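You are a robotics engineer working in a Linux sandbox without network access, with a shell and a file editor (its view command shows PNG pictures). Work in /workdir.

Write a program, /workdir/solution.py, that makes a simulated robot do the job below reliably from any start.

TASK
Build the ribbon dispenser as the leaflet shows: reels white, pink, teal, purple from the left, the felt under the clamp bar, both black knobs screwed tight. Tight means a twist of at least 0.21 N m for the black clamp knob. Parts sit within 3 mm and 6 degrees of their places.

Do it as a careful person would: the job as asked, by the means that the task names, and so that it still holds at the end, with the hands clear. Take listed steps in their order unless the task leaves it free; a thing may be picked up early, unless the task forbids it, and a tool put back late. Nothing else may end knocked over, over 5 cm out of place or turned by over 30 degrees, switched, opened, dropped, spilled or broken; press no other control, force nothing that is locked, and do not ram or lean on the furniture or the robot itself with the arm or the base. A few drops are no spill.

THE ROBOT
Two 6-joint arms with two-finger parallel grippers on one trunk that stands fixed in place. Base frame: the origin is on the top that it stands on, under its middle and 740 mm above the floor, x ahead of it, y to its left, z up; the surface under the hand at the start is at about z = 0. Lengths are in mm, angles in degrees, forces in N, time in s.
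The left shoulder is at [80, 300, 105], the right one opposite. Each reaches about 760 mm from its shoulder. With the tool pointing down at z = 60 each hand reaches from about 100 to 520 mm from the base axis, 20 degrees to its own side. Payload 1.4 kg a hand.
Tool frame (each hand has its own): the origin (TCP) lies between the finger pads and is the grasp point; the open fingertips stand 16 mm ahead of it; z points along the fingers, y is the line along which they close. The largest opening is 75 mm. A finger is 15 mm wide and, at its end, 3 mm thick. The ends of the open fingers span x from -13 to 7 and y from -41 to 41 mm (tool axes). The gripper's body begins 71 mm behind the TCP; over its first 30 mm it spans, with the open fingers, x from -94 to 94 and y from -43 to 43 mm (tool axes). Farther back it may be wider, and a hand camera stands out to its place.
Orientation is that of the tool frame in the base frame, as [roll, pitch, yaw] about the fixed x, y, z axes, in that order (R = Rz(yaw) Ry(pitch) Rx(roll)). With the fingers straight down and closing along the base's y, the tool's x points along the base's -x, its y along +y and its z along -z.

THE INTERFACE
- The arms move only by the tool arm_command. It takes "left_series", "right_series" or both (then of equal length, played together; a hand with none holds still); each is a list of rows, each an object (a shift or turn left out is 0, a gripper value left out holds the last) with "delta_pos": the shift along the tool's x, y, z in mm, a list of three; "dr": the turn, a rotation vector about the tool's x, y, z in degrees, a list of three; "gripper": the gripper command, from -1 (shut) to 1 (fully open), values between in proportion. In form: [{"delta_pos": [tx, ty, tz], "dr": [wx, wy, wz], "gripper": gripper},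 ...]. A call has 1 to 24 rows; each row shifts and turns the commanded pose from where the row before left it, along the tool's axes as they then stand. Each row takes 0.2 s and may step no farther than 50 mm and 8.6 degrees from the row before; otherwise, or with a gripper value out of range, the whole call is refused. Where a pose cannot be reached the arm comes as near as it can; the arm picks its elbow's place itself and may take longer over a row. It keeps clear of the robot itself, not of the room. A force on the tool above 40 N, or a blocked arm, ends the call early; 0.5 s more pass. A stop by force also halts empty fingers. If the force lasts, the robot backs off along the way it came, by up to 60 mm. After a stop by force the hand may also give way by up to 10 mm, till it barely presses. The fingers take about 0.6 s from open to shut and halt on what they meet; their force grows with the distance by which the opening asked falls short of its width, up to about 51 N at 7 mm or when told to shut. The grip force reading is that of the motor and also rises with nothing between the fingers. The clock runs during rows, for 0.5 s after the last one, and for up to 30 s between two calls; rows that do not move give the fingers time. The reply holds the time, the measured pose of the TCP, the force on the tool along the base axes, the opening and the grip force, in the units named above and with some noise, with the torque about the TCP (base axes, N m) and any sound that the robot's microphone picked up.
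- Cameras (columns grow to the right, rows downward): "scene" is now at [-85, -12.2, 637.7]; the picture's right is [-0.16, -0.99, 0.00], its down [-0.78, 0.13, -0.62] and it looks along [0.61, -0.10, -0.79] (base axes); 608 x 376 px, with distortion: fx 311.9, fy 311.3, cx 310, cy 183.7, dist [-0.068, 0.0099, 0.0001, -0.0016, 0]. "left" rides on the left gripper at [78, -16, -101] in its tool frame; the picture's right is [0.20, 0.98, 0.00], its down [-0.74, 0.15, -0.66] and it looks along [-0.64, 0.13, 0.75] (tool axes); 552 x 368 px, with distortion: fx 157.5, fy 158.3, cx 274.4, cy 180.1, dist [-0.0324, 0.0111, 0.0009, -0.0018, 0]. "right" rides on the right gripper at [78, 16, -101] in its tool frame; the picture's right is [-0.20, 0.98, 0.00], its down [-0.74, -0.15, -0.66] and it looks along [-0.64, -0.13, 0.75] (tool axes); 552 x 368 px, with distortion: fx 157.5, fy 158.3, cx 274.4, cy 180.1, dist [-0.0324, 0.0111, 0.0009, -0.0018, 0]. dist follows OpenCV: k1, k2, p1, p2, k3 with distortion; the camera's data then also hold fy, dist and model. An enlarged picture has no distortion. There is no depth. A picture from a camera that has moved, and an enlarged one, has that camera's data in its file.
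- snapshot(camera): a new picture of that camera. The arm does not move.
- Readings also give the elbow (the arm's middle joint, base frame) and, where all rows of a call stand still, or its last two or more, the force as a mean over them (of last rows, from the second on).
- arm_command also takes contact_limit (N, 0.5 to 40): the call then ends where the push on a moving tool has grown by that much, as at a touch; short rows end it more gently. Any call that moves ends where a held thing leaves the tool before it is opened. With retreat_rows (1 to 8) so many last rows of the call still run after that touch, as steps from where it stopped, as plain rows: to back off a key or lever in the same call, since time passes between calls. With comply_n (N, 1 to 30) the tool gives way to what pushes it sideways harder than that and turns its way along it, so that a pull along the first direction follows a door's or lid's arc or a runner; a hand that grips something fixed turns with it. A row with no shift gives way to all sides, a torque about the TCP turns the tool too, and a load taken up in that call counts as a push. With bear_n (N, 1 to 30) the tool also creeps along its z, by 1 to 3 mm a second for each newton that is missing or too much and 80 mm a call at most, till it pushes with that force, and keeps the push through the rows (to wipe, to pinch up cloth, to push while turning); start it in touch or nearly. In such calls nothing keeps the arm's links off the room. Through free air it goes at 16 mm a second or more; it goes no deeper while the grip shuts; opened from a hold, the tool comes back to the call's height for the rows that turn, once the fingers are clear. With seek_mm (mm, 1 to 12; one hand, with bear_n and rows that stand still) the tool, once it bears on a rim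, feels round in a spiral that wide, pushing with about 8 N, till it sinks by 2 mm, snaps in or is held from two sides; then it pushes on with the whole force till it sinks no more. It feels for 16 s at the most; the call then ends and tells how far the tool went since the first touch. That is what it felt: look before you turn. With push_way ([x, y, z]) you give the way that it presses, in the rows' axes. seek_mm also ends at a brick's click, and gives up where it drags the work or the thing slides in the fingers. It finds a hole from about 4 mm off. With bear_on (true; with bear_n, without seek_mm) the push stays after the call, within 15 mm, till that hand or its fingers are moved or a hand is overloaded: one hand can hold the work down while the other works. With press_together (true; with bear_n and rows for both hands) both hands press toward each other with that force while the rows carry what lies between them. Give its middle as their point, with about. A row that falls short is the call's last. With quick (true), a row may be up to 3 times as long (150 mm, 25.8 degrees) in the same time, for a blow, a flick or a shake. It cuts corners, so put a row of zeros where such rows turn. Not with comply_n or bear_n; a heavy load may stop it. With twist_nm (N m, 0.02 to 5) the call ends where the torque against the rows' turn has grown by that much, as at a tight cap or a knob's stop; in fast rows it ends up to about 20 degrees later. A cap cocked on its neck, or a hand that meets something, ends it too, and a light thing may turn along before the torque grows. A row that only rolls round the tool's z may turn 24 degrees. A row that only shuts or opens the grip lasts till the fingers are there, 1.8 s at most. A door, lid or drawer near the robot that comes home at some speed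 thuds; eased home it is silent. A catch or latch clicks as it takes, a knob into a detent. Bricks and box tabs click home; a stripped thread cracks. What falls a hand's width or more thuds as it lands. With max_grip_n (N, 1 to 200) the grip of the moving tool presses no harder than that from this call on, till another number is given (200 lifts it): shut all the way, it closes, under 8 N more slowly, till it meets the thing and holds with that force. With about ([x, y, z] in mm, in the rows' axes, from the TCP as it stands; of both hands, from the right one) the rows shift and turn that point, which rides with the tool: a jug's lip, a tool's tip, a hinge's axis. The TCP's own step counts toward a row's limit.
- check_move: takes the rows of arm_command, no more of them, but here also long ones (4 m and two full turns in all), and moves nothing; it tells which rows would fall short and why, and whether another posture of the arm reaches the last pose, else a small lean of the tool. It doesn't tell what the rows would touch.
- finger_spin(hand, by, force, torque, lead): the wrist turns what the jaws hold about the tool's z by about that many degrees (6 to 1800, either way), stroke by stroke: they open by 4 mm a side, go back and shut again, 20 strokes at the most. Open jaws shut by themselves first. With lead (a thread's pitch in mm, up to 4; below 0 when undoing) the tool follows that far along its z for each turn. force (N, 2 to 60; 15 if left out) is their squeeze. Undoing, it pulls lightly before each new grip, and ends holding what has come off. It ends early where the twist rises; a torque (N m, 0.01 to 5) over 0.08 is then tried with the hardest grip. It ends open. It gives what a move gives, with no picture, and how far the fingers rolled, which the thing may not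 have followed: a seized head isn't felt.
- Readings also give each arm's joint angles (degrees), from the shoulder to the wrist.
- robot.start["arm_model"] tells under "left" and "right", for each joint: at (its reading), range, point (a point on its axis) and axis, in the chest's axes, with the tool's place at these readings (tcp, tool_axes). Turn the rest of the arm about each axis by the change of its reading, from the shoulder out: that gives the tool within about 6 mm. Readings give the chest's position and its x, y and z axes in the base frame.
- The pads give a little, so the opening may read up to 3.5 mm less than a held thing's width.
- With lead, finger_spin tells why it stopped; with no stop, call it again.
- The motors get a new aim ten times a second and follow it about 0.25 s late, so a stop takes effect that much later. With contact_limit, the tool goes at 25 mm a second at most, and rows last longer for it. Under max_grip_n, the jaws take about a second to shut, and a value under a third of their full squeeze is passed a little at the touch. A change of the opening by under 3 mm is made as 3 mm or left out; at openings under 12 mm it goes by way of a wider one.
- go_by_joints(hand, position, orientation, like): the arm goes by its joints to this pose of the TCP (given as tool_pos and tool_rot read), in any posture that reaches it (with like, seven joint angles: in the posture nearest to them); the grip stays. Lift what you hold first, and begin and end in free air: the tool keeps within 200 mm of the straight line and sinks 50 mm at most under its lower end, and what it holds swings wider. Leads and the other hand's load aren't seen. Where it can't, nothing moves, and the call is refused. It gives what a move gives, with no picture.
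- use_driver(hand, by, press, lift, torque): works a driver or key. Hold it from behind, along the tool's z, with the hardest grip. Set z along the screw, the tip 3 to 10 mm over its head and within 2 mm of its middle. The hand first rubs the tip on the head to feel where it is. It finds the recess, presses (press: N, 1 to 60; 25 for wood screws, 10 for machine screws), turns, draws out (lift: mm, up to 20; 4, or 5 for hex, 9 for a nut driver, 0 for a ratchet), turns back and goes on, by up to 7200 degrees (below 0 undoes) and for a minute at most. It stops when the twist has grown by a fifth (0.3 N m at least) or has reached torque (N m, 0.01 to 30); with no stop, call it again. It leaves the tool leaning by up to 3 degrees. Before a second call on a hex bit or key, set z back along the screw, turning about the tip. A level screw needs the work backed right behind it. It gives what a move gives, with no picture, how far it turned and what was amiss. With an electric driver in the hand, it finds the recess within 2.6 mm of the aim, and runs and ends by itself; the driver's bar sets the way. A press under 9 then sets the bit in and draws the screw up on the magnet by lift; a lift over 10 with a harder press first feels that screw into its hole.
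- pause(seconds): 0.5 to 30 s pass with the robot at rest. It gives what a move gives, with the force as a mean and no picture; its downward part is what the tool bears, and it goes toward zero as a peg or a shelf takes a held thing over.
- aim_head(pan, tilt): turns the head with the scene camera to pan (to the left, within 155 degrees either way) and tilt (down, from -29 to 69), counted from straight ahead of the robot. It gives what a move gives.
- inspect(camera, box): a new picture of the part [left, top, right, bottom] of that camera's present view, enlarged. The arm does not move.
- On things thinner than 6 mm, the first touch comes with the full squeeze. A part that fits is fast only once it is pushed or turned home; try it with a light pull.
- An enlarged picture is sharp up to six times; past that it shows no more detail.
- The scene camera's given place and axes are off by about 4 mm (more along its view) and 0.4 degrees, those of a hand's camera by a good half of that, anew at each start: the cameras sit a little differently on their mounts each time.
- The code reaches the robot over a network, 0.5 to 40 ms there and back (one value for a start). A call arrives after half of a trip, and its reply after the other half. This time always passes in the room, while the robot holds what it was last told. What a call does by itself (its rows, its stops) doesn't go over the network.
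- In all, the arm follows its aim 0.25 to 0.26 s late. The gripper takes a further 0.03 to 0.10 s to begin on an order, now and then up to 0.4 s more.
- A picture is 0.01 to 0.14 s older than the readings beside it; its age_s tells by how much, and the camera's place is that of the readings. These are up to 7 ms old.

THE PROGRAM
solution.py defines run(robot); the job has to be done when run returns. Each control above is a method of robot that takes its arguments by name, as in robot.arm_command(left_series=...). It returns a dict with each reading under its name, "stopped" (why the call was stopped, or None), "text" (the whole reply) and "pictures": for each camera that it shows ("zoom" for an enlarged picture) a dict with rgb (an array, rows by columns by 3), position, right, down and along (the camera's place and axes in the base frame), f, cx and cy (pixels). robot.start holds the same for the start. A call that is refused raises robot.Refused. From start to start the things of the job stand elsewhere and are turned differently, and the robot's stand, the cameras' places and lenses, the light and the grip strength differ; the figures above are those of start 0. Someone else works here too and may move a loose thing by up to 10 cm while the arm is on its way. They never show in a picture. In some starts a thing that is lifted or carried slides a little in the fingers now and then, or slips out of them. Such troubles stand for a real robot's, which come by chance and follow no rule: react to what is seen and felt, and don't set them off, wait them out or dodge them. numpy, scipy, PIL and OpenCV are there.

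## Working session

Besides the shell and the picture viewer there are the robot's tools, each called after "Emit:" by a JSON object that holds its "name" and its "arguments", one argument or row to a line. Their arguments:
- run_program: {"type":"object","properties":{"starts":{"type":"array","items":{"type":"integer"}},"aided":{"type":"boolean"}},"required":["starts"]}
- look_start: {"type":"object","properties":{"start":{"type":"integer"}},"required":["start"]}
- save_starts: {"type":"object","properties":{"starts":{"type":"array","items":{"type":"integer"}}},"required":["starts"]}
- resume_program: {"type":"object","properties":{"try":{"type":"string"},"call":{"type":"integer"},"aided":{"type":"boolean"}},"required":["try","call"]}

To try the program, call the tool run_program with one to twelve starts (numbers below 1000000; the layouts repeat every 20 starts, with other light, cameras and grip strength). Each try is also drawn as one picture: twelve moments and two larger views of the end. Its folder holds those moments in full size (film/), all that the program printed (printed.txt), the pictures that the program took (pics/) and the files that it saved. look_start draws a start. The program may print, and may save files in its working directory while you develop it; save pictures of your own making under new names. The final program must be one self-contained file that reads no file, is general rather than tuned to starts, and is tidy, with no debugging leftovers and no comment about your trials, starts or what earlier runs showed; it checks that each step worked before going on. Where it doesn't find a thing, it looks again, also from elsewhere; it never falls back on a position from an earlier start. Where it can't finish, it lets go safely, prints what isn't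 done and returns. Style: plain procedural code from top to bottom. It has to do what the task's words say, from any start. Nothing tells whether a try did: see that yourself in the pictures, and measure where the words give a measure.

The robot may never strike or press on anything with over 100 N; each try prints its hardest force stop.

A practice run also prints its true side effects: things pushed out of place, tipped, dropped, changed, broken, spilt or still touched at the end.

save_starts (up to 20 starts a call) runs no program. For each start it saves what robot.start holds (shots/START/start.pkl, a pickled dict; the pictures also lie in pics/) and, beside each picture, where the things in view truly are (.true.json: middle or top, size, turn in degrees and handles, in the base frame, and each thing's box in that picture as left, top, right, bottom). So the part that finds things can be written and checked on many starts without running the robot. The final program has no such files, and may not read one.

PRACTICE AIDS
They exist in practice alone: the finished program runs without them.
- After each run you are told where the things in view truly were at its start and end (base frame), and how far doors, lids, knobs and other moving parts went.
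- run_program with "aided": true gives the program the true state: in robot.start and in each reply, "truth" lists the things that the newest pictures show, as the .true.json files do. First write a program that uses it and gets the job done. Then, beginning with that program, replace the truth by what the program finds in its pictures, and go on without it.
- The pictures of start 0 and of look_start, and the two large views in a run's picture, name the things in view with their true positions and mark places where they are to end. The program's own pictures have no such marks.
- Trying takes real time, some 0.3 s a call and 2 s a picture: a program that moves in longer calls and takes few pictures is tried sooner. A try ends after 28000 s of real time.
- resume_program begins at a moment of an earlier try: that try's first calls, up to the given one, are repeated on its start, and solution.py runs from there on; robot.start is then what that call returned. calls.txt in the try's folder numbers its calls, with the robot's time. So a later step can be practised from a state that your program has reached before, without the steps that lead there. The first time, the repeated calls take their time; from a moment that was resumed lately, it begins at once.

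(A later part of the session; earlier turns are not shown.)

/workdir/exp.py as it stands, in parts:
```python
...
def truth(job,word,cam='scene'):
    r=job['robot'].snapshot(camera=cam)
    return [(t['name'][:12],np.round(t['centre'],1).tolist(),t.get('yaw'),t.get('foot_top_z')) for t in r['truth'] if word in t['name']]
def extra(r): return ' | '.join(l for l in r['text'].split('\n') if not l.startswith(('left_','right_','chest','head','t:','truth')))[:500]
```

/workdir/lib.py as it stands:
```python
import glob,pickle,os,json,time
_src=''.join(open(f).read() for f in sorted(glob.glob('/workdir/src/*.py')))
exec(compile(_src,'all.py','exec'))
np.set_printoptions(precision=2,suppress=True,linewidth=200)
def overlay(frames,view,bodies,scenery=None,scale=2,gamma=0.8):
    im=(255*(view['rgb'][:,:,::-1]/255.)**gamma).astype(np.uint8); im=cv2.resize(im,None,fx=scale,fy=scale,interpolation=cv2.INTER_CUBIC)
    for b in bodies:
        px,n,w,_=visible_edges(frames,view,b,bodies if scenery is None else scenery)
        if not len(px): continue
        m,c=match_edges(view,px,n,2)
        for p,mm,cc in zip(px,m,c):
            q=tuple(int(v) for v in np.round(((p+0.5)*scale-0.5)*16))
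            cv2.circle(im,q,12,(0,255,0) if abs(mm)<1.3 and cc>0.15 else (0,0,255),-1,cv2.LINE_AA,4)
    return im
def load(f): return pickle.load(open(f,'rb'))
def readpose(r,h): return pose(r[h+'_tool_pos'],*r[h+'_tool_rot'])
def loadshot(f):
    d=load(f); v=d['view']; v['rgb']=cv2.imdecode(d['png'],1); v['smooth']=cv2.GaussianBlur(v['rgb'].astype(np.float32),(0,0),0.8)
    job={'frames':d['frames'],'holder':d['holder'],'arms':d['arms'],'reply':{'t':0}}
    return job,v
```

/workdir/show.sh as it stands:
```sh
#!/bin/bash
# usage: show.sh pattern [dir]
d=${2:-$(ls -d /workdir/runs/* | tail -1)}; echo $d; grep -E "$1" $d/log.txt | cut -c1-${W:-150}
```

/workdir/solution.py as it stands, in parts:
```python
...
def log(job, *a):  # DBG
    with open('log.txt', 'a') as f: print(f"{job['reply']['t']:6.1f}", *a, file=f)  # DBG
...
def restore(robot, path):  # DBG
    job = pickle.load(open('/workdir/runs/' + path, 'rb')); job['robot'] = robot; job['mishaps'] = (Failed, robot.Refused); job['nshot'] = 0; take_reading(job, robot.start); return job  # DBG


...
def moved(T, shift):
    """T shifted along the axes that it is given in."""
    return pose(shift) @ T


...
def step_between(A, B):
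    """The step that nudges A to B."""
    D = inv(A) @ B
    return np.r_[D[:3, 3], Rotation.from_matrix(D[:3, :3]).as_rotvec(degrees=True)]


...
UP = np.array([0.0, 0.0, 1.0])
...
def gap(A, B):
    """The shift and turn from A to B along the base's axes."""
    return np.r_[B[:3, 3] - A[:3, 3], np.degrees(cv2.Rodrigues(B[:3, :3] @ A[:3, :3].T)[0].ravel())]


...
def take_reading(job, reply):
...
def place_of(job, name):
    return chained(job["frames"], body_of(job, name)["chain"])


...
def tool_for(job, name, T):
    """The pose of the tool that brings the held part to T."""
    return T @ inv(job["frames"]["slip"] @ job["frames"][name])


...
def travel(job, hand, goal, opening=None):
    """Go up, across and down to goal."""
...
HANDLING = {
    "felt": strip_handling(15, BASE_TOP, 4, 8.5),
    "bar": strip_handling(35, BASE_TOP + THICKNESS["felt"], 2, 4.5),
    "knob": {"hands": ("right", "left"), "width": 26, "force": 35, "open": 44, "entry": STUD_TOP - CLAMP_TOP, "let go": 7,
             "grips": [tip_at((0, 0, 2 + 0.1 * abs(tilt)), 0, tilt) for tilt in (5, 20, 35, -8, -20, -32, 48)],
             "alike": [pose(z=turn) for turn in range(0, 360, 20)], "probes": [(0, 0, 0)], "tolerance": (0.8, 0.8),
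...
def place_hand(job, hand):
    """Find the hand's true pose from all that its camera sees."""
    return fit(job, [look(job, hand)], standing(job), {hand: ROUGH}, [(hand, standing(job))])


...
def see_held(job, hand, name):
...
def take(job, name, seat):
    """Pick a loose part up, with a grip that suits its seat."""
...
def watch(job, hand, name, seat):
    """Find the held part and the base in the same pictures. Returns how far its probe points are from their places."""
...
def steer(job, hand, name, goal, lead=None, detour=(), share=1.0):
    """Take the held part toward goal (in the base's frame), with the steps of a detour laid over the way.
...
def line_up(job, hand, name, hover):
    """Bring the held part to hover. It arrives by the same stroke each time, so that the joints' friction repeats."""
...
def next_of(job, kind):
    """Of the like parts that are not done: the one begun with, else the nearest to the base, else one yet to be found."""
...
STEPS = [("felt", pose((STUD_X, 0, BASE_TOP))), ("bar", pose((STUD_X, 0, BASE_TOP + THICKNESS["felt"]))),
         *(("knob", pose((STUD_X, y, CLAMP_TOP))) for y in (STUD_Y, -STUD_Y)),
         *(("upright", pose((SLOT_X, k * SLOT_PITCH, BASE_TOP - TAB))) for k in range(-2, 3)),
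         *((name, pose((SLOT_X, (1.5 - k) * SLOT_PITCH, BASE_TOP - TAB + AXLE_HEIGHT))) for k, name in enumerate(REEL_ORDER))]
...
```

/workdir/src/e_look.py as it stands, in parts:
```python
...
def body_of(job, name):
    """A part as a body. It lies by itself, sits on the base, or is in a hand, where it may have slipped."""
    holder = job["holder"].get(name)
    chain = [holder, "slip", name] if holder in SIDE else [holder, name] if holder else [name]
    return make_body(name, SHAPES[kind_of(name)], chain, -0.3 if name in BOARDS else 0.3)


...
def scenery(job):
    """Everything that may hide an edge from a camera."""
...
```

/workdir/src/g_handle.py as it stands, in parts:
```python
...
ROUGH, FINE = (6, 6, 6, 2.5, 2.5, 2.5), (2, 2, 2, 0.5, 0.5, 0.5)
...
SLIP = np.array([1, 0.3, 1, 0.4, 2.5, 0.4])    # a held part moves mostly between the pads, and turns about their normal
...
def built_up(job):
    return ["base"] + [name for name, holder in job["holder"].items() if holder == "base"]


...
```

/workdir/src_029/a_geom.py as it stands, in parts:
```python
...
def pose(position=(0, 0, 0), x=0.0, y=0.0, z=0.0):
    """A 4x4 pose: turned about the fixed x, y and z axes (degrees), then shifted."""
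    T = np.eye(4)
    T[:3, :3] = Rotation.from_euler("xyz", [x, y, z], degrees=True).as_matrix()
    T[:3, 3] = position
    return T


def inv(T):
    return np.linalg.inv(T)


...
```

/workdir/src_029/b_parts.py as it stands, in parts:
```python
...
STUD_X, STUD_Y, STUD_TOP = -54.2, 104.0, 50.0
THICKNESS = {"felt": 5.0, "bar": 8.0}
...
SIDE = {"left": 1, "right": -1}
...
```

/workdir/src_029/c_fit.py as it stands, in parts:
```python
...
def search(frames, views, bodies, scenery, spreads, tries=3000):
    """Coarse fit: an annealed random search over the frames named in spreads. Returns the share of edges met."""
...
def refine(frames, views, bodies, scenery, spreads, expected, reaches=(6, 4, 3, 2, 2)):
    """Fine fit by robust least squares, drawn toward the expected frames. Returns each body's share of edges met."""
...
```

View /tmp/a.png

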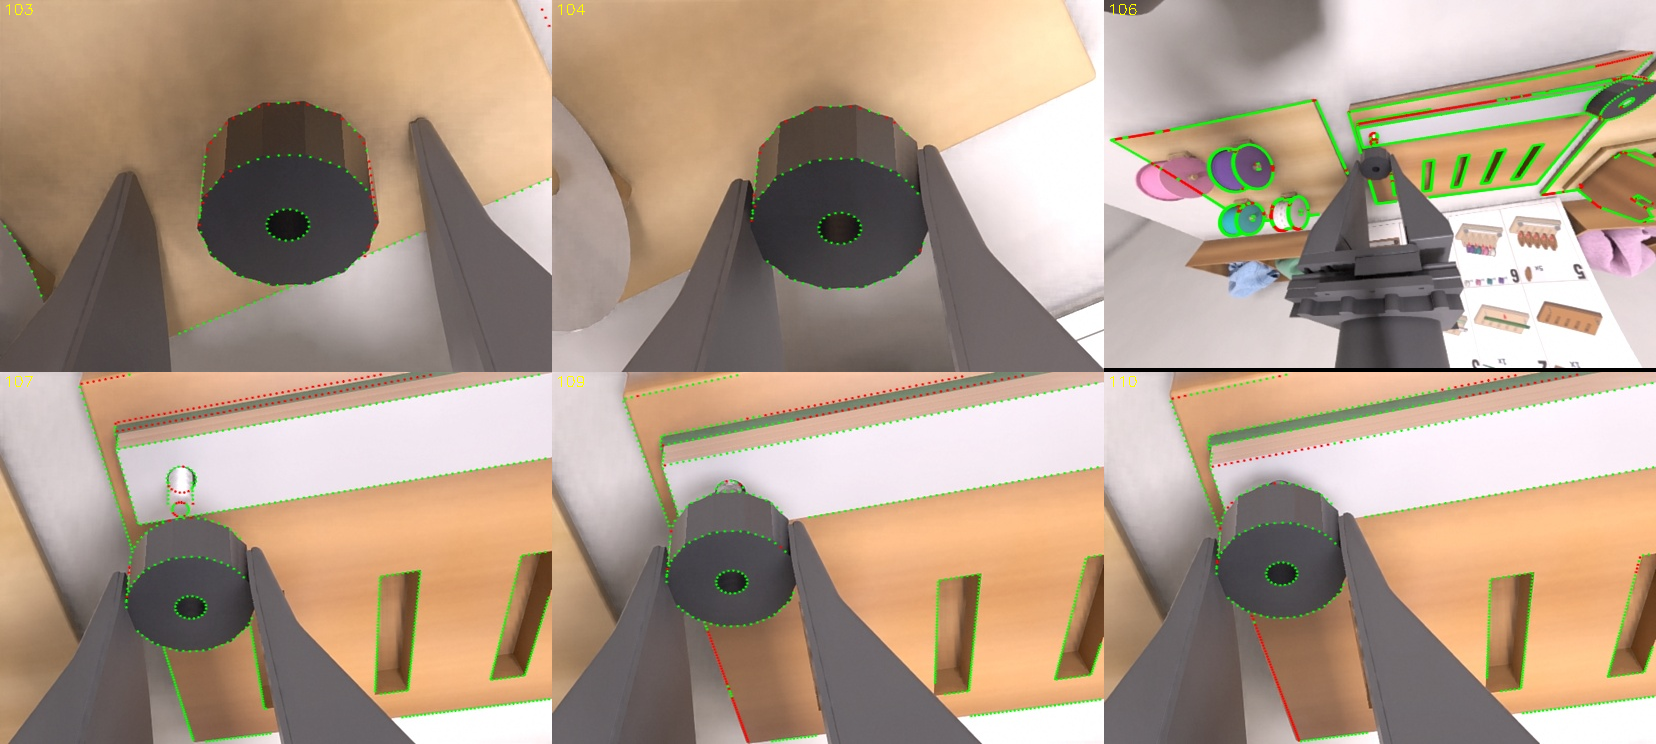

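```bash
cd /workdir && grep CHECKPOINT runs/030_start65/log.txt | head -5; awk '{print}' runs/030_start65/calls.txt | grep -nE "55[5-9]\.|56[0-4]\." | cut -c1-120 | head; cat > exp_seek.py <<'EOF'
from exp import *
def seek(job, hand, force=8, mm=4):
    arm=job['arms'][hand]
    way=(-UP @ job['frames'][hand][:3,:3]).tolist()
    t0=job['reply']['t']; before=arm['read']
    r=take_reading(job, job['robot'].arm_command(**{hand+'_series':[{}]*2}, bear_n=force, seek_mm=mm, push_way=way))
    log(job,'SEEK',round(r['t']-t0,1),'moved',gap(before,arm['read']),'F',r[hand+'_contact_force'],r['stopped'],extra(r))
    arm['aim']=arm['read']
def run(robot):
    job=restore(robot,'030_start65/cp_knob1.pkl' if os.path.getmtime('/workdir/runs/030_start65/cp_knob1.pkl')>os.path.getmtime('/workdir/runs/030_start65/cp_knob2.pkl') else '030_start65/cp_knob2.pkl')
    frames=job['frames']
    kind,seat=STEPS[4]; name=next_of(job,kind); rule=HANDLING[kind]; rule['tolerance']=(0.7,0.6)
    take(job,name,seat); hand=job['holder'][name]; arm=job['arms'][hand]
    travel(job, hand, tool_for(job, name, moved(frames["base"] @ seat, (0, 0, 27))))
    see_held(job, hand, name); place_hand(job, hand)
    for off in [(1.5,0),(0,1.5),(-1.5,-1.5),(0,-2.5),(2.5,0),(0,0),(-2,2),(0.7,0.7)]:
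        line_up(job,hand,name,moved(seat,(*off,16.5)))
        log(job,'TRIAL',off,step_between(frames['base']@seat,place_of(job,name)))
        seek(job,hand)
        watch(job,hand,name,seat)
        log(job,'RESULT',step_between(frames['base']@seat,place_of(job,name)),frames['slip'][:3,3],truth(job,'upright')[-1:] if 0 else '')
        for _ in range(3):
            steer(job,hand,name,moved(seat,(0,0,24)))
            if watch(job,hand,name,seat)[:,2].min()>17: break
        log(job,'UP',step_between(frames['base']@seat,place_of(job,name)),gap(arm['read'],arm['aim']))
EOF
printf "import sys; sys.path.insert(0,'/workdir')\nfrom exp_seek import *\n" > solution.py
```

```text
 123.2 CHECKPOINT felt
 162.9 CHECKPOINT bar
 371.4 CHECKPOINT knob2
 559.1 CHECKPOINT knob1
 674.2 CHECKPOINT mishap199
435:435 555.5 s arm_command
436:436 556.2 s arm_command
437:437 556.9 s arm_command
438:438 557.9 s arm_command
439:439 559.1 s arm_command
440:440 559.2 s inspect
441:441 564.2 s arm_command
```

Emit:
{"name": "resume_program", "arguments": {
  "try": "030_start65",
  "call": 440
}}

```text
start 65: the program crashed; ended at 733 s after 101 calls; force stops 0; side effects: trim base is still touched; trim cheek4 is still touched; picture: runs/031_start65/film.png
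truly, at the start (base frame, mm): wooden upright middle [402.0, 329.0, 47.0], turned -92.0 degrees; wooden upright middle [400.0, 283.0, 47.0], turned -92.0 degrees; wooden upright middle [399.0, 237.0, 47.0], turned -92.0 degrees; wooden upright middle [398.0, 191.0, 47.0], turned -92.0 degrees; wooden upright middle [397.0, 145.0, 47.0], turned -92.0 degrees; white lace reel middle [374.0, -329.0, 34.0], turned 0.0 degrees; pink ribbon reel middle [274.0, -418.0, 34.0], turned 0.0 degrees; teal ribbon reel middle [374.0, -419.0, 34.0], turned 0.0 degrees; purple ribbon reel middle [274.0, -328.0, 34.0], turned 0.0 degrees; green felt strip middle [254.0, 241.0, 19.0], turned -92.0 degrees; silver clamp bar middle [309.0, 239.0, 20.0], turned -92.0 degrees; black clamp knob middle [265.0, -276.0, 15.0], turned -62.0 degrees; black clamp knob middle [390.0, -214.0, 11.0], turned -178.0 degrees; board of uprights middle [344.0, 238.0, 8.0], turned -92.0 degrees; board of reels middle [324.0, -348.0, 7.0], turned -90.0 degrees; small pink lace top middle [602.0, 277.0, 31.0], its own corners (two of the hem, then the upper outer ends) [[618.0, 350.0, 10.0], [666.0, 185.0, 2.0], [597.0, 252.0, 1.0], [583.0, 273.0, 1.0]], the middle of its top edge [662.0, 247.0, 2.0], 15% lying open
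truly, at the end (base frame, mm): wooden upright middle [402.0, 329.0, 47.0], turned -92.0 degrees; wooden upright middle [400.0, 283.0, 47.0], turned -92.0 degrees; wooden upright middle [399.0, 237.0, 47.0], turned -92.0 degrees; wooden upright middle [398.0, 191.0, 47.0], turned -92.0 degrees; wooden upright middle [346.0, -147.0, 54.0], turned -90.0 degrees; white lace reel middle [374.0, -329.0, 34.0], turned 0.0 degrees; pink ribbon reel middle [274.0, -418.0, 34.0], turned 0.0 degrees; teal ribbon reel middle [374.0, -419.0, 34.0], turned 0.0 degrees; purple ribbon reel middle [274.0, -328.0, 34.0], turned 0.0 degrees; green felt strip middle [260.0, -61.0, 26.0], turned -90.0 degrees; silver clamp bar middle [260.0, -60.0, 33.0], turned -90.0 degrees; black clamp knob middle [260.0, -164.0, 43.0], turned -171.0 degrees; black clamp knob middle [260.0, 44.0, 43.0], turned 57.0 degrees; dispenser base middle [314.0, -60.0, 25.0], turned -90.0 degrees; board of reels middle [324.0, -348.0, 7.0], turned -90.0 degrees; dispenser leaflet middle [585.0, -60.0, 133.0], turned -90.0 degrees
Traceback (most recent call last):
  File "/workdir/exp_seek.py", line 20, in run
    watch(job,hand,name,seat)
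    ~~~~~^^^^^^^^^^^^^^^^^^^^
  File "all.py", line 1048, in watch
  File "all.py", line 991, in see_held
lib.Failed: upright 4 has slipped
```

```bash
cd /workdir; W=520 ./show.sh "TRIAL|SEEK|RESULT|UP"
```

```text
/workdir/runs/031_start65
 591.5 TRIAL (1.5, 0) [ 0.94 -0.02 15.41  0.14 -0.01 -0.08]
 611.1 SEEK 19.6 moved [ -3.    -1.   -20.9   -1.63  -5.3    0.92] F [-1.8, 6.9, 10.0] None left joints allow a turn about the tool's z of: [180.0, -60.0] | the left tool went since the first touch: [0.7, 0.6, -1.3]
 611.1 RESULT [ 1.32 -0.43 -0.6  -1.24 -0.55  0.24] [-1.13  0.65 -0.7 ] 
 617.6 UP [1.26 0.28 5.69 0.72 1.35 0.66] [-9.57  1.86 62.41 -2.61 -4.76 -1.01]
 632.7 TRIAL (0, 1.5) [-0.43  2.1  17.96  0.08  0.23  0.29]
 639.9 SEEK 7.2 moved [  2.3   -2.2  -19.     0.34  -0.7   -0.64] F [-0.6, 4.7, -0.9] stopped in row 2 (left hand): it sank and bears again, or is held from two sides; the commanded pose is now the measured one left joints allow a turn about the tool's z of: [180.0, -60.0] | the left tool went since the first touch: [2.3, -1.9, -12.0] | stopped in row 2 (left hand): it sank and bears again, or is held from two sides; the commanded pose is now the measured one
 639.9 RESULT [ 1.37 -0.02 -0.39  0.32  0.14 -0.37] [-1.2   0.5  -0.21] 
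 642.1 UP [ 0.42  1.15 20.84  0.22  0.42  0.04] [-0.92 -1.27  3.02 -0.04 -0.34  0.06]
 647.4 TRIAL (-1.5, -1.5) [-1.04 -1.79 16.04  0.17  0.17 -0.1 ]
 666.4 SEEK 19.0 moved [-4.9  -1.8  -8.2  -5.72 -9.14  2.78] F [3.6, -0.1, 10.1] None left joints allow a turn about the tool's z of: [180.0, -60.0] | the left tool went since the first touch: [0.4, 1.1, -1.2]
 666.4 RESULT [ 3.99 -7.17 10.19 -5.19 -5.76  2.37] [-0.86  0.63 -1.13] 
 671.2 UP [-14.07  -3.44  13.64   0.3    2.74  -1.55] [14.71 15.68 33.78  0.77 -4.54  2.74]
 687.7 TRIAL (0, -2.5) [ 1.03 -3.26 14.75  0.46 -0.08  0.09]
 706.5 SEEK 18.8 moved [-1.5  -3.4  -7.5  -4.81 -8.72  2.17] F [-3.0, 5.8, 10.1] None left joints allow a turn about the tool's z of: [180.0, -60.0] | the left tool went since the first touch: [-1.7, -2.5, -2.4]
 706.5 RESULT [  3.22 -12.26  10.58  -3.95  -4.76   1.61] [-3.08  0.56 -3.47] 
 711.2 UP [-8.09  0.61 11.11  0.97  2.79 -1.53] [ 0.43 18.17 33.75  3.37 -4.73  2.55]
 726.5 TRIAL (2.5, 0) [-1.41 -1.08 10.71  0.27  1.03 -0.97]
 732.7 SEEK 6.2 moved [ 3.6   1.8  -8.9  -0.73 -3.72  1.78] F [0.7, -2.6, 0.6] stopped in row 2 (left hand): it sank and bears again, or is held from two sides; the commanded pose is now the measured one left joints allow a turn about the tool's z of: [170.0, -70.0] | the left tool went since the first touch: [1.6, 0.2, -8.2] | stopped in row 2 (left hand): it sank and bears again, or is held from two sides; the commanded pose is now the measured one
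```

```bash
cd /workdir && cat > bias.py <<'EOF'
import sys,re,glob,numpy as np
np.set_printoptions(precision=1,suppress=True,linewidth=200)
kind=sys.argv[1]
for d in sorted(sum([glob.glob('runs/'+a+'*') for a in sys.argv[2:]],[])):
    last=None; out=[]; dips=[]
    for l in open(d+'/log.txt'):
        w=l.split()
        if len(w)<2: continue
        if w[1]=='PLAN': name=w[2]; tilt=re.search(r'(left|right) tilt (\d+)',l); last=None
        if w[1]=='MISS' and w[-2]=='lower': last=np.array(re.search(r'\[(.*?)\]',l).group(1).split(),float)
        if w[1]=='FINAL' and last is not None and name==kind:
            f=np.array(re.search(r'\[(.*?)\]',l).group(1).split(),float)
            out.append(f"{tilt.group(1)[0]}{tilt.group(2)}({last[0]:.1f},{last[1]:.1f},{last[2]:.1f})>({f[0]:.1f},{f[1]:.1f},{f[2]:.1f})"); last=None
    print(d[-11:],' '.join(out))
EOF
python3 bias.py upright 024 025 026 030; python3 bias.py knob 024 025 026 030
```

```text
/024_start2 
025_start21 
025_start22 l32(0.4,-0.4,0.7)>(0.6,-0.2,-1.2) l25(-0.1,0.3,-0.5)>(0.0,0.3,-1.4) l25(0.2,0.1,-0.8)>(0.2,0.0,-1.2) l25(-0.1,0.3,-0.2)>(0.2,0.1,-0.9) l25(0.6,0.1,-1.9)>(0.1,-0.0,-1.6)
025_start23 
025_start26 l40(0.1,-0.1,0.0)>(0.0,-0.0,-0.8) l25(0.2,0.3,-0.0)>(0.1,0.1,-0.1) l25(-0.6,-0.4,-0.2)>(-0.4,-0.2,-0.2) l25(-0.4,-0.1,-0.0)>(-0.2,-0.1,-0.7) l25(0.3,0.4,-0.6)>(0.2,0.3,-0.5)
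025_start29 
025_start30 
025_start32 l25(0.3,0.3,-0.5)>(0.1,0.3,-1.2) l25(0.6,-0.1,-0.5)>(0.4,-0.2,-0.5) l25(-0.1,-0.1,0.8)>(0.5,-0.1,-0.3) l25(-0.1,-0.1,-0.0)>(0.0,-0.1,-0.7) l25(0.0,-0.2,-0.4)>(0.1,-0.1,-1.0)
025_start33 
025_start35 
025_start37 l25(-0.4,0.1,1.0)>(0.3,-0.2,-0.2) l25(-0.5,-0.4,-0.3)>(0.1,-0.2,-0.9) l25(-0.0,-0.1,-0.3)>(-0.1,-0.1,-0.6) l25(0.4,-0.1,-0.5)>(0.5,-0.2,-0.4) l25(-0.0,-0.1,-0.9)>(0.1,-0.1,-1.2)
026_start20 l40(0.3,-0.2,-0.3)>(0.2,-0.1,-1.4) l25(0.3,0.3,0.1)>(0.1,0.4,-0.8) l25(0.1,0.2,-0.1)>(0.0,0.3,-1.4) l25(0.5,0.5,-0.6)>(0.1,0.4,-1.4) l25(0.1,0.1,0.5)>(0.5,-0.1,-1.1)
026_start27 l48(0.8,-0.3,-0.3)>(0.3,-0.1,-0.5) l25(0.1,-0.1,-0.3)>(0.4,-0.1,-1.0) l25(-0.2,-0.2,0.6)>(0.5,-0.2,-0.9) l25(-0.2,0.1,0.1)>(-0.1,-0.0,-1.0) l25(0.4,-0.1,-0.6)>(0.2,-0.1,-1.1)
026_start41 l40(0.2,-0.2,-0.2)>(0.1,-0.1,-1.0) l25(0.4,-0.3,0.2)>(0.4,-0.2,-1.1) l25(0.1,0.1,-0.3)>(0.0,0.1,-1.0) l25(0.0,0.1,0.2)>(0.2,0.1,-0.9) l25(0.4,0.0,0.7)>(0.1,-0.0,-1.7)
026_start42 
026_start43 r25(0.1,0.2,-0.4)>(0.0,0.2,-0.9) r25(0.1,0.2,-0.2)>(0.1,0.1,-1.1) l40(-0.3,0.4,-0.2)>(0.0,0.5,-0.7) l25(-0.2,-0.1,-0.1)>(-0.0,0.1,-1.1) l25(0.4,0.3,-0.2)>(0.1,0.3,-0.9)
026_start46 l40(1.0,0.4,-0.6)>(-0.1,0.1,-0.8) l25(0.4,-0.3,-0.1)>(0.3,-0.3,-0.7) l25(-0.2,-0.1,-0.3)>(-0.1,-0.2,-0.4) l25(0.0,0.2,-0.1)>(-0.1,0.1,-0.8) l25(0.1,-0.3,0.3)>(0.6,-0.2,-1.1)
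026_start49 r32(-0.3,-0.3,-0.2)>(-0.1,-0.2,-1.1) l40(0.3,-0.2,0.0)>(0.2,-0.3,-0.7) l25(-0.1,-0.0,-0.1)>(-0.1,0.0,-1.0) l25(-0.2,-0.1,0.3)>(-0.0,-0.1,-0.5) l25(-0.2,-0.1,-0.4)>(0.2,-0.1,-0.7)
026_start50 r25(-0.1,0.2,0.1)>(0.2,0.4,-0.4) r32(0.0,0.4,-0.1)>(0.2,0.2,-0.7) l48(1.4,-0.0,-0.6)>(0.1,-0.1,-0.9) l32(-0.4,0.2,-0.2)>(-0.0,0.1,-0.9) l25(-0.0,-0.1,-0.5)>(0.2,-0.1,-1.4)
026_start53 l40(0.1,-0.2,-0.5)>(0.1,-0.1,-0.9) l25(0.0,-0.2,-0.4)>(0.0,-0.3,-0.8) l25(-0.0,0.2,-0.2)>(0.1,0.3,-1.1) l25(-0.1,-0.1,-0.1)>(-0.0,-0.1,-0.7) l25(-0.1,-0.1,1.0)>(0.4,0.0,-0.5)
026_start55 l40(1.4,-0.2,-0.7)>(-0.1,-0.1,-0.9) l25(-0.2,-0.1,-0.2)>(0.1,-0.1,-0.9) l25(-0.2,0.1,0.7)>(-0.1,0.1,-1.1) l25(-0.3,0.4,-0.1)>(0.0,0.3,-0.9) l25(-0.3,0.1,-0.9)>(0.1,0.2,-1.6)
030_start60 
030_start61 l48(0.5,-0.4,0.4)>(0.3,-0.2,-0.4) l25(0.3,-0.3,-0.2)>(0.2,-0.3,-1.0) l25(0.2,-0.3,-0.4)>(-0.1,-0.1,-1.0) l25(-0.0,-0.1,-0.0)>(0.2,0.0,-1.1) l25(0.3,0.1,-0.2)>(0.7,0.1,-0.8)
030_start62 l32(0.0,0.1,-0.4)>(0.1,0.2,-1.1) l25(0.1,-0.2,-0.6)>(0.1,-0.0,-1.3) l25(0.1,0.0,-0.5)>(-0.0,-0.1,-0.9) l25(-0.2,0.1,-0.5)>(0.1,0.1,-0.9) l25(0.2,0.0,-0.9)>(0.2,0.1,-1.6)
030_start63 r25(-0.1,-0.3,-0.3)>(-0.2,-0.1,-1.1) r25(0.3,0.3,-0.2)>(0.3,0.1,-0.9)
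030_start64 r25(0.3,-0.1,0.2)>(-0.1,0.0,-0.7)
030_start65 
/024_start2 
025_start21 r5(0.1,-0.2,7.0)>(0.0,-0.1,7.1) r5(0.2,0.2,7.0)>(0.2,0.1,7.0)
025_start22 r5(-0.1,-0.1,6.3)>(-0.2,-0.1,6.5) r32(0.3,0.2,6.2)>(0.3,0.2,5.9)
025_start23 
025_start26 r5(-0.2,-0.2,6.1)>(-0.2,-0.2,6.2) r32(1.1,-0.7,5.0)>(-0.3,-0.1,6.2)
025_start29 r5(-0.5,-0.2,6.0)>(-0.3,-0.3,5.9)
025_start30 
025_start32 r35(0.6,-0.3,6.6)>(-0.1,-0.3,6.9) r5(0.1,0.0,6.7)>(0.2,0.0,6.6)
025_start33 
025_start35 r5(0.1,-0.1,6.8)>(0.1,-0.1,6.8)
025_start37 r20(-0.5,-0.1,6.2)>(-0.1,-0.2,6.0) r5(-0.5,0.1,6.3)>(-0.3,0.1,6.0)
026_start20 r5(0.6,-0.1,6.7)>(0.2,-0.1,7.0) r5(0.3,0.1,7.1)>(0.3,0.0,7.1)
026_start27 r5(-0.2,-0.1,6.6)>(-0.0,-0.2,6.4) r5(0.2,0.2,6.3)>(0.3,0.1,6.3)
026_start41 r5(-0.0,-0.1,5.8)>(-0.1,-0.1,5.9) r8(-0.2,0.2,6.6)>(0.1,0.2,6.0)
026_start42 
026_start43 r5(-0.1,-0.1,6.7)>(0.2,-0.1,6.4) r5(-0.1,0.3,6.4)>(-0.0,0.2,6.4)
026_start46 r5(0.4,-0.1,5.8)>(0.2,-0.1,5.9) r32(-0.2,0.1,6.6)>(-0.2,0.0,6.2)
026_start49 r5(0.3,-0.2,5.9)>(0.0,-0.1,6.2) r48(-1.4,0.2,6.2)>(-0.2,0.3,6.1)
026_start50 r5(-0.8,-0.1,6.2)>(-0.5,-0.1,6.0) r8(-0.6,0.0,6.2)>(-0.4,0.1,5.8)
026_start53 r5(-0.4,-0.1,6.7)>(-0.1,-0.2,6.4) r5(-0.2,0.1,6.4)>(-0.0,0.1,6.3)
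026_start55 r5(-0.2,-0.1,6.2)>(-0.2,-0.2,6.2) r48(-0.6,0.1,5.5)>(-0.5,0.2,5.6)
030_start60 r5(-0.5,-0.1,6.5)>(-0.2,-0.2,6.3) r5(-0.3,0.1,6.2)>(-0.1,-0.0,6.0)
030_start61 r5(-0.1,-0.2,6.3)>(-0.1,-0.1,6.3) r8(-0.0,0.1,6.5)>(0.1,0.1,6.4)
030_start62 r5(-0.2,-0.2,6.6)>(-0.4,-0.2,6.9) r8(-0.2,0.1,6.7)>(0.0,0.1,6.5)
030_start63 r5(-0.2,-0.2,5.8)>(-0.1,-0.2,5.6) r5(-1.8,0.6,7.4)>(-0.8,0.4,6.4)
030_start64 r5(0.5,-0.1,6.2)>(0.1,-0.1,6.6) r5(-0.1,0.1,6.7)>(0.3,0.1,6.3)
030_start65 r20(1.1,-0.2,5.8)>(0.3,-0.0,6.3) r5(0.3,0.0,6.1)>(0.3,0.1,6.1)
```

```bash
cd /workdir && cat > refit.py <<'EOF'
import sys,re,glob
from lib import *
def cases(kind,runs):
    for d in sorted(sum([glob.glob('runs/'+a+'*') for a in runs],[])):
        last=None; n=None
        for l in open(d+'/log.txt'):
            w=l.split()
            if len(w)<2: continue
            if w[1]=='shot': n=int(w[2])
            if w[1]=='PLAN': name=w[2]; last=None; tilt=re.search(r'(left|right) tilt (\d+)',l)
            if w[1]=='MISS' and w[-2]=='lower': last=n
            if w[1]=='FINAL' and last and name==kind:
                yield d,last,int(tilt.group(2)); last=None
def variant(job,view,hand,name,how):
    F=dict(job['frames']); job={**job,'frames':F}; others=scenery(job); built=built_up(job)
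    sp={hand:FINE,'slip':SLIP}
    if how=='nostrips': built=[n for n in built if n not in THICKNESS]
    if how=='nofelt': built=[n for n in built if n!='felt']
    if how=='baseonly': built=['base']
    if how=='nominal':
        built=[n for n in built if n!='felt']; F['bar']=pose((STUD_X,0,29)); sp['bar']=(0.5,0.5,0.3,0.1,0.3,0.2)
    if how=='nominalall':
        built=[n for n in built if n!='felt']; F['bar']=pose((STUD_X,0,29)); sp['bar']=(0.5,0.5,0.3,0.1,0.3,0.2)
        for n in built:
            if n.startswith('up'): F[n][2,3]=12; sp[n]=(0.4,0.3,0.1,1,0.5,0.4)
            if n.startswith('kn'): F[n]=pose((STUD_X,np.sign(F[n][1,3])*STUD_Y,37)); sp[n]=(0.3,0.3,0.3,0.5,0.5,0.1)
    sp={k:np.array(v,float) for k,v in sp.items()}; exp=dict(F)
    for _ in range(3):
        exp[hand]=F[hand]; exp['slip']=F['slip']
        refine(F,[view],[body_of(job,n) for n in built+[name]],others,sp,exp,(3,2))
    T=inv(F['base'])@place_of(job,name)
    seat=min((s for k,s in STEPS if k==kind),key=lambda s:np.linalg.norm(s[:3,3]-T[:3,3]))
    return T[:3,3]-seat[:3,3]
kind=sys.argv[1]; hows=sys.argv[2].split(',')
R=[];tl=[]
for d,n,tilt in cases(kind,sys.argv[3:]):
    job,view=loadshot(f'{d}/o/{n:03d}.pkl')
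    (name,hand),=[(k,v) for k,v in job['holder'].items() if v in SIDE]
    first=not any(k.startswith('up') and v=='base' for k,v in job['holder'].items())
    if kind=='upright' and not first and tilt==25 and n%3: continue
    r=[variant(job,view,hand,name,h) for h in hows]; R.append(r); tl.append(first)
    if max(abs(x[0]) for x in r)>0.8: print(d[-11:],n,tilt,first,*r)
R=np.array(R); tl=np.array(tl)
for m in (tl,~tl):
    if m.any():
        print(m.sum())
        for i,h in enumerate(hows): print(h,'mean',R[m,i].mean(0),'sd',R[m,i].std(0))
EOF
export OMP_NUM_THREADS=1 OPENBLAS_NUM_THREADS=1; (python3 refit.py upright cur,nostrips,nofelt,nominal,nominalall 025 026 030 > /tmp/r1.txt 2>&1 &  python3 refit.py knob cur,nostrips,nofelt,nominal,nominalall 025 026 030 > /tmp/r2.txt 2>&1; wait); cat /tmp/r1.txt /tmp/r2.txt
```

```text
Traceback (most recent call last):
  File "/workdir/refit.py", line 41, in <module>
    r=[variant(job,view,hand,name,h) for h in hows]; R.append(r); tl.append(first)
       ~~~~~~~^^^^^^^^^^^^^^^^^^^^^^
  File "/workdir/refit.py", line 29, in variant
    exp[hand]=F[hand]; exp['slip']=F['slip']
                                   ~^^^^^^^^
KeyError: 'slip'
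Traceback (most recent call last):
  File "/workdir/refit.py", line 41, in <module>
    r=[variant(job,view,hand,name,h) for h in hows]; R.append(r); tl.append(first)
       ~~~~~~~^^^^^^^^^^^^^^^^^^^^^^
  File "/workdir/refit.py", line 29, in variant
    exp[hand]=F[hand]; exp['slip']=F['slip']
                                   ~^^^^^^^^
KeyError: 'slip'
```

```bash
cd /workdir && sed -i "s/    F=dict(job\['frames'\]); job/    F={'slip':np.eye(4),**job['frames']}; job/; s/    T=inv(F\['base'\])@place_of/    T=inv(F['base'])@place_of/" refit.py; export OMP_NUM_THREADS=1 OPENBLAS_NUM_THREADS=1; (python3 refit.py upright cur,nostrips,nofelt,nominal,nominalall 025 026 030 > /tmp/r1.txt 2>&1 &  python3 refit.py knob cur,nostrips,nofelt,nominal,nominalall 025 026 030 > /tmp/r2.txt 2>&1; wait); cat /tmp/r1.txt /tmp/r2.txt
```

```text
025_start32 177 25 False [-0.65 -0.27  0.64] [-0.74 -0.26  0.71] [-0.65 -0.27  0.64] [-0.72 -0.26  0.69] [-0.91 -0.49  0.96]
026_start27 217 48 True [ 0.81 -0.24 -0.27] [ 0.71 -0.18 -0.19] [ 0.81 -0.24 -0.27] [ 0.69 -0.15 -0.15] [ 0.23 -0.19 -0.05]
026_start27 273 25 False [ 1.32  0.11 -0.59] [ 1.34  0.11 -0.59] [ 1.32  0.11 -0.59] [ 1.34  0.11 -0.59] [-0.1  -0.18  0.13]
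026_start43 187 40 False [-0.72  0.34 -0.07] [-0.79  0.38 -0.04] [-0.72  0.34 -0.07] [-0.83  0.38 -0.03] [-0.78  0.04  0.39]
026_start46 177 40 True [ 0.09  0.25 -0.77] [ 1.45  0.6  -0.59] [ 0.09  0.25 -0.77] [ 0.5   0.42 -0.76] [ 0.24  0.42 -0.77]
026_start50 164 48 False [ 1.69  0.04 -0.46] [ 1.14 -0.15 -0.61] [ 1.69  0.04 -0.46] [ 1.16 -0.12 -0.57] [ 1.1  -0.35 -0.38]
030_start61 167 48 True [ 1.01 -0.38  0.14] [ 1.2  -0.3   0.13] [ 1.01 -0.38  0.14] [ 1.16 -0.38  0.1 ] [ 0.89 -0.32  0.12]
17
cur mean [ 0.01 -0.12 -0.15] sd [0.42 0.24 0.46]
nostrips mean [ 0.15 -0.07 -0.16] sd [0.54 0.27 0.42]
nofelt mean [ 0.01 -0.12 -0.15] sd [0.42 0.24 0.46]
nominal mean [ 0.13 -0.07 -0.17] sd [0.4  0.25 0.43]
nominalall mean [ 0.01 -0.06 -0.16] sd [0.34 0.26 0.43]
20
cur mean [ 0.06 -0.   -0.28] sd [0.58 0.25 0.4 ]
nostrips mean [ 0.03 -0.01 -0.27] sd [0.53 0.25 0.42]
nofelt mean [ 0.06 -0.   -0.28] sd [0.58 0.25 0.4 ]
nominal mean [ 0.03 -0.01 -0.27] sd [0.54 0.25 0.42]
nominalall mean [-0.2  -0.17  0.08] sd [0.44 0.22 0.55]
025_start32 72 35 True [-0.02 -0.27  6.92] [ 0.71 -0.2   5.6 ] [ 0.81 -0.27  6.5 ] [ 0.67 -0.23  5.63] [ 0.67 -0.23  5.63]
026_start20 81 5 True [ 0.46 -0.11  6.75] [-0.06 -0.24  5.63] [ 0.96 -0.13  6.03] [ 0.11 -0.21  5.49] [ 0.11 -0.21  5.49]
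026_start49 169 48 True [-0.95  1.03  6.22] [-0.33  0.28  5.93] [-0.3   0.74  6.04] [ 0.08 -0.01  5.79] [ 0.08 -0.01  5.79]
030_start63 223 5 True [-2.33  0.75  8.01] [-0.09 -0.    5.97] [-0.61  0.1   6.11] [-0.08 -0.06  5.86] [-0.08 -0.06  5.86]
030_start65 111 20 True [ 1.16 -0.22  5.76] [ 0.28 -0.32  5.5 ] [ 1.15 -0.24  5.76] [ 0.56 -0.31  5.32] [ 0.56 -0.31  5.32]
42
cur mean [-0.17 -0.01  6.43] sd [0.51 0.3  0.48]
nostrips mean [-0.21 -0.08  6.01] sd [0.29 0.25 0.34]
nofelt mean [ 0.06 -0.04  6.17] sd [0.43 0.25 0.34]
nominal mean [-0.11 -0.11  5.93] sd [0.28 0.25 0.32]
nominalall mean [-0.11 -0.11  5.93] sd [0.28 0.25 0.32]
```

```bash
cd /workdir && for s in 64 65; do awk '/CHECKPOINT felt/{exit} /HELD/{f=1} f' runs/030_start$s/log.txt | grep -E "HELD|lower|dip|send" | sed 's/\["left joints.*//; s/send left [0-9]* at \[[^]]*\]//' | awk '/lag/{l=$0; next} {print $0, "|", l}' | cut -c1-170; done
```

```text
  42.2 HELD felt [-0.26 -0.64  1.05  0.14 -1.22 -0.68] | 
  58.9 MISS [ 0.41 -0.85  2.49 -0.39 -0.17  0.09] 3.2 dip 0 |   58.9  lag [-1.89 -0.28 -0.8  -0.1  -0.05 -0.62] F [3.5, -8.0, 2.3] w 21.5  
  60.1 MISS [ 0.18  0.07 -1.44 -0.22 -0.23  0.12] -1.0 dip 0 |   60.1  lag [-0.93 -0.01  0.59  0.19  0.22 -0.53] F [2.9, -5.4, 0.8] w 21.5  
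  61.7 MISS [ 0.33 -0.54 13.48 -0.68 -0.34  0.06] 14.7 lower 0 |   61.7  lag [-0.79  0.23 -2.74  0.02  0.04 -0.39] F [0.2, -0.7, 0.7] w 21.5  
  63.1 MISS [ 0.2  -0.97  9.87 -0.95 -0.41  0.08] 11.6 lower 0 |   63.1  lag [-0.74  0.06 -5.6   0.47  0.25 -0.45] F [1.2, -5.0, 3.3] w 21.5  
  64.3 MISS [ 0.17 -0.97  9.85 -0.96 -0.36  0.09] 11.6 lower 0 |   64.3  lag [-0.89  0.03 -5.37  0.45  0.22 -0.45] F [1.3, -2.4, 2.6] w 21.5  
  69.3 MISS [ 0.5  -0.15  8.55 -2.39 -0.54  0.03] 12.9 lower 1 |   69.3  lag [-1.37 -0.66 -1.5   0.25  0.27 -0.17] F [-0.6, 4.7, -0.8] w 21.5  
  74.3 MISS [-0.1  -0.83  7.24 -2.53 -0.77  0.07] 11.8 lower 2 |   74.3  lag [-0.29 -0.15 -0.95  0.48  0.43 -0.21] F [-4.1, 12.8, -1.9] w 21.5  
  79.3 MISS [-0.18 -0.78  6.76 -2.8  -0.92  0.11] 11.8 lower 3 |   79.3  lag [-0.43  0.   -1.73  0.32  0.67 -0.44] F [-1.4, 5.5, -0.7] w 21.5  
  97.2 MISS [ 0.48 -0.93  1.66 -0.42 -0.1  -0.08] 2.4 dip 0 |   97.2  lag [ 0.09  0.87  0.77  0.03 -0.37 -0.25] F [1.3, -1.5, 1.0] w 21.5  
  98.9 MISS [ 0.26 -0.98 13.86 -0.49 -0.26 -0.1 ] 14.7 lower 0 |   98.9  lag [-0.86  0.16  0.89  0.15 -0.32 -0.19] F [-1.4, 5.7, -0.8] w 21.5  
 100.5 MISS [ 0.26 -0.98 12.03  0.08 -0.34 -0.12] 12.2 lower 0 |  100.5  lag [ 0.88  0.71 -6.68  0.22 -0.06 -0.17] F [0.9, -2.8, 4.4] w 21.5  
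 101.6 MISS [ 0.22 -0.95 11.95  0.03 -0.59 -0.12] 12.0 lower 0 |  101.6  lag [ 0.99  0.83 -7.47  0.34  0.02 -0.06] F [3.0, -7.9, 5.5] w 21.5  
 106.6 MISS [ 0.39 -0.95 11.87 -0.07 -0.96 -0.28] 12.0 lower 1 |  106.6  lag [-0.03  0.39 -2.71  0.19  0.47  0.03] F [2.2, -9.0, 2.1] w 21.5  
 111.6 MISS [ 0.7  -1.04 13.04  0.65 -0.89 -0.31] 14.2 lower 2 |  111.6  lag [-1.09 -0.14 -3.26  0.2   0.45  0.02] F [-1.7, 5.1, -0.8] w 21.5  
 116.6 MISS [-0.25 -0.28 10.24 -0.15 -0.65 -0.12] 10.5 lower 3 |  116.6  lag [ 0.77 -0.11  0.61 -0.12  0.17 -0.33] F [-3.5, 11.0, -3.3] w 21.5  
 118.0 MISS [-0.2  -0.92  8.21 -0.41 -0.73 -0.34] 9.0 lower 0 |  118.0  lag [-0.65  0.18 -3.07  0.08  0.34 -0.16] F [0.4, -0.3, 1.0] w 21.5  
 119.1 MISS [ 0.4  -0.85  6.37  0.27 -0.69 -0.08] 6.9 lower 0 |  119.1  lag [-0.19  0.07 -1.92  0.14  0.21 -0.02] F [-3.3, 7.4, -1.8] w 21.5  
  43.9 HELD felt [ 0.04  0.97  0.56  0.21 -0.05  0.12] | 
  55.4 MISS [ 0.01 -0.    1.56 -0.03  0.17  0.14] 1.6 dip 0 |   55.4  lag [-1.7  -0.6   1.6  -0.57 -0.23 -0.79] F [1.5, -3.1, 0.8] w 21.5  
  57.0 MISS [-0.14 -0.39 12.56 -0.69 -0.34 -0.35] 13.8 lower 0 |   57.0  lag [-2.11 -0.14  2.15  0.01  0.24 -0.45] F [4.0, -6.6, 2.1] w 21.5  
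  58.6 MISS [-0.18 -0.51  8.91 -1.9  -0.46 -0.38] 12.4 lower 0 |   58.6  lag [-2.18 -0.19 -1.83  0.33  0.29 -0.37] F [0.3, -1.7, 1.3] w 21.5  
  59.7 MISS [-0.22 -0.58 10.2  -1.41 -0.48 -0.48] 12.7 lower 0 |   59.7  lag [-2.03 -0.39 -3.66  0.54  0.51 -0.23] F [-1.7, 4.3, 0.1] w 21.5  
  64.7 MISS [-0.2   0.12  8.34 -2.61 -0.53 -0.35] 13.1 lower 1 |   64.7  lag [-1.53 -0.82  0.93  0.04  0.42 -0.32] F [-4.1, 8.5, -2.9] w 21.5  
  65.9 MISS [-0.12 -0.16  9.82 -1.6  -0.22 -0.47] 12.7 lower 0 |   65.9  lag [-2.37 -0.75 -3.    0.42  0.26 -0.3 ] F [-2.7, 8.5, -1.1] w 21.5  
  70.9 MISS [-0.69 -0.75  9.64 -1.68 -1.03 -0.18] 12.7 lower 1 |   70.9  lag [-1.36 -0.19 -1.09  0.18  0.67 -0.69] F [-1.0, 1.7, -0.5] w 21.5  
  75.9 MISS [-0.87 -0.82  8.93 -2.15 -0.72 -0.14] 12.8 lower 2 |   75.9  lag [-1.82 -0.22 -0.16 -0.01  0.69 -0.58] F [-0.9, 2.5, -0.4] w 21.5  
  80.9 MISS [-0.64 -0.82  8.53 -2.46 -0.04 -0.32] 13.0 lower 3 |   80.9  lag [-0.98  0.67 -0.08 -0.27  0.04 -0.31] F [1.0, -2.5, 0.5] w 21.5  
 101.2 MISS [ 0.25 -0.14  0.96 -0.14 -0.14 -0.11] 1.2 dip 0 |  101.2  lag [-1.12 -1.27  1.15 -0.72  0.17 -0.26] F [-3.4, 6.4, -1.6] w 21.5  
 102.8 MISS [-0.02 -0.76 12.38 -0.58 -0.43 -0.19] 13.4 lower 0 |  102.8  lag [-1.46 -0.97  1.12 -0.37  0.21 -0.4 ] F [1.4, -1.9, 0.4] w 21.5  
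 104.4 MISS [-0.23 -0.82  7.58 -2.31 -0.56 -0.2 ] 11.8 lower 0 |  104.4  lag [-1.46 -0.74 -1.17 -0.14  0.43 -0.31] F [1.0, -2.6, 2.2] w 21.5  
 105.6 MISS [-0.35 -0.78  9.35 -1.62 -0.59 -0.29] 12.3 lower 0 |  105.6  lag [-0.63 -1.73 -3.06  0.47  0.47 -0.39] F [-1.1, 4.9, -1.3] w 21.5  
 110.6 MISS [ 0.07 -0.28  9.61 -2.55 -0.74 -0.3 ] 14.2 lower 1 |  110.6  lag [-1.84 -2.03 -1.67  0.19  0.56 -0.21] F [-1.2, 3.0, -1.0] w 21.5  
 115.6 MISS [ 0.44 -0.65  8.92 -0.54 -0.69 -0.17] 9.9 lower 2 |  115.6  lag [-1.64 -1.4  -1.49  0.    0.6  -0.27] F [-1.8, 3.4, -1.0] w 21.5  
 120.6 MISS [ 0.29 -0.83  7.6  -0.14 -1.08  0.03] 7.9 lower 3 |  120.6  lag [-2.86 -1.15 -1.01 -0.47  0.91 -0.63] F [-5.1, 9.9, -2.8] w 21.5  
```

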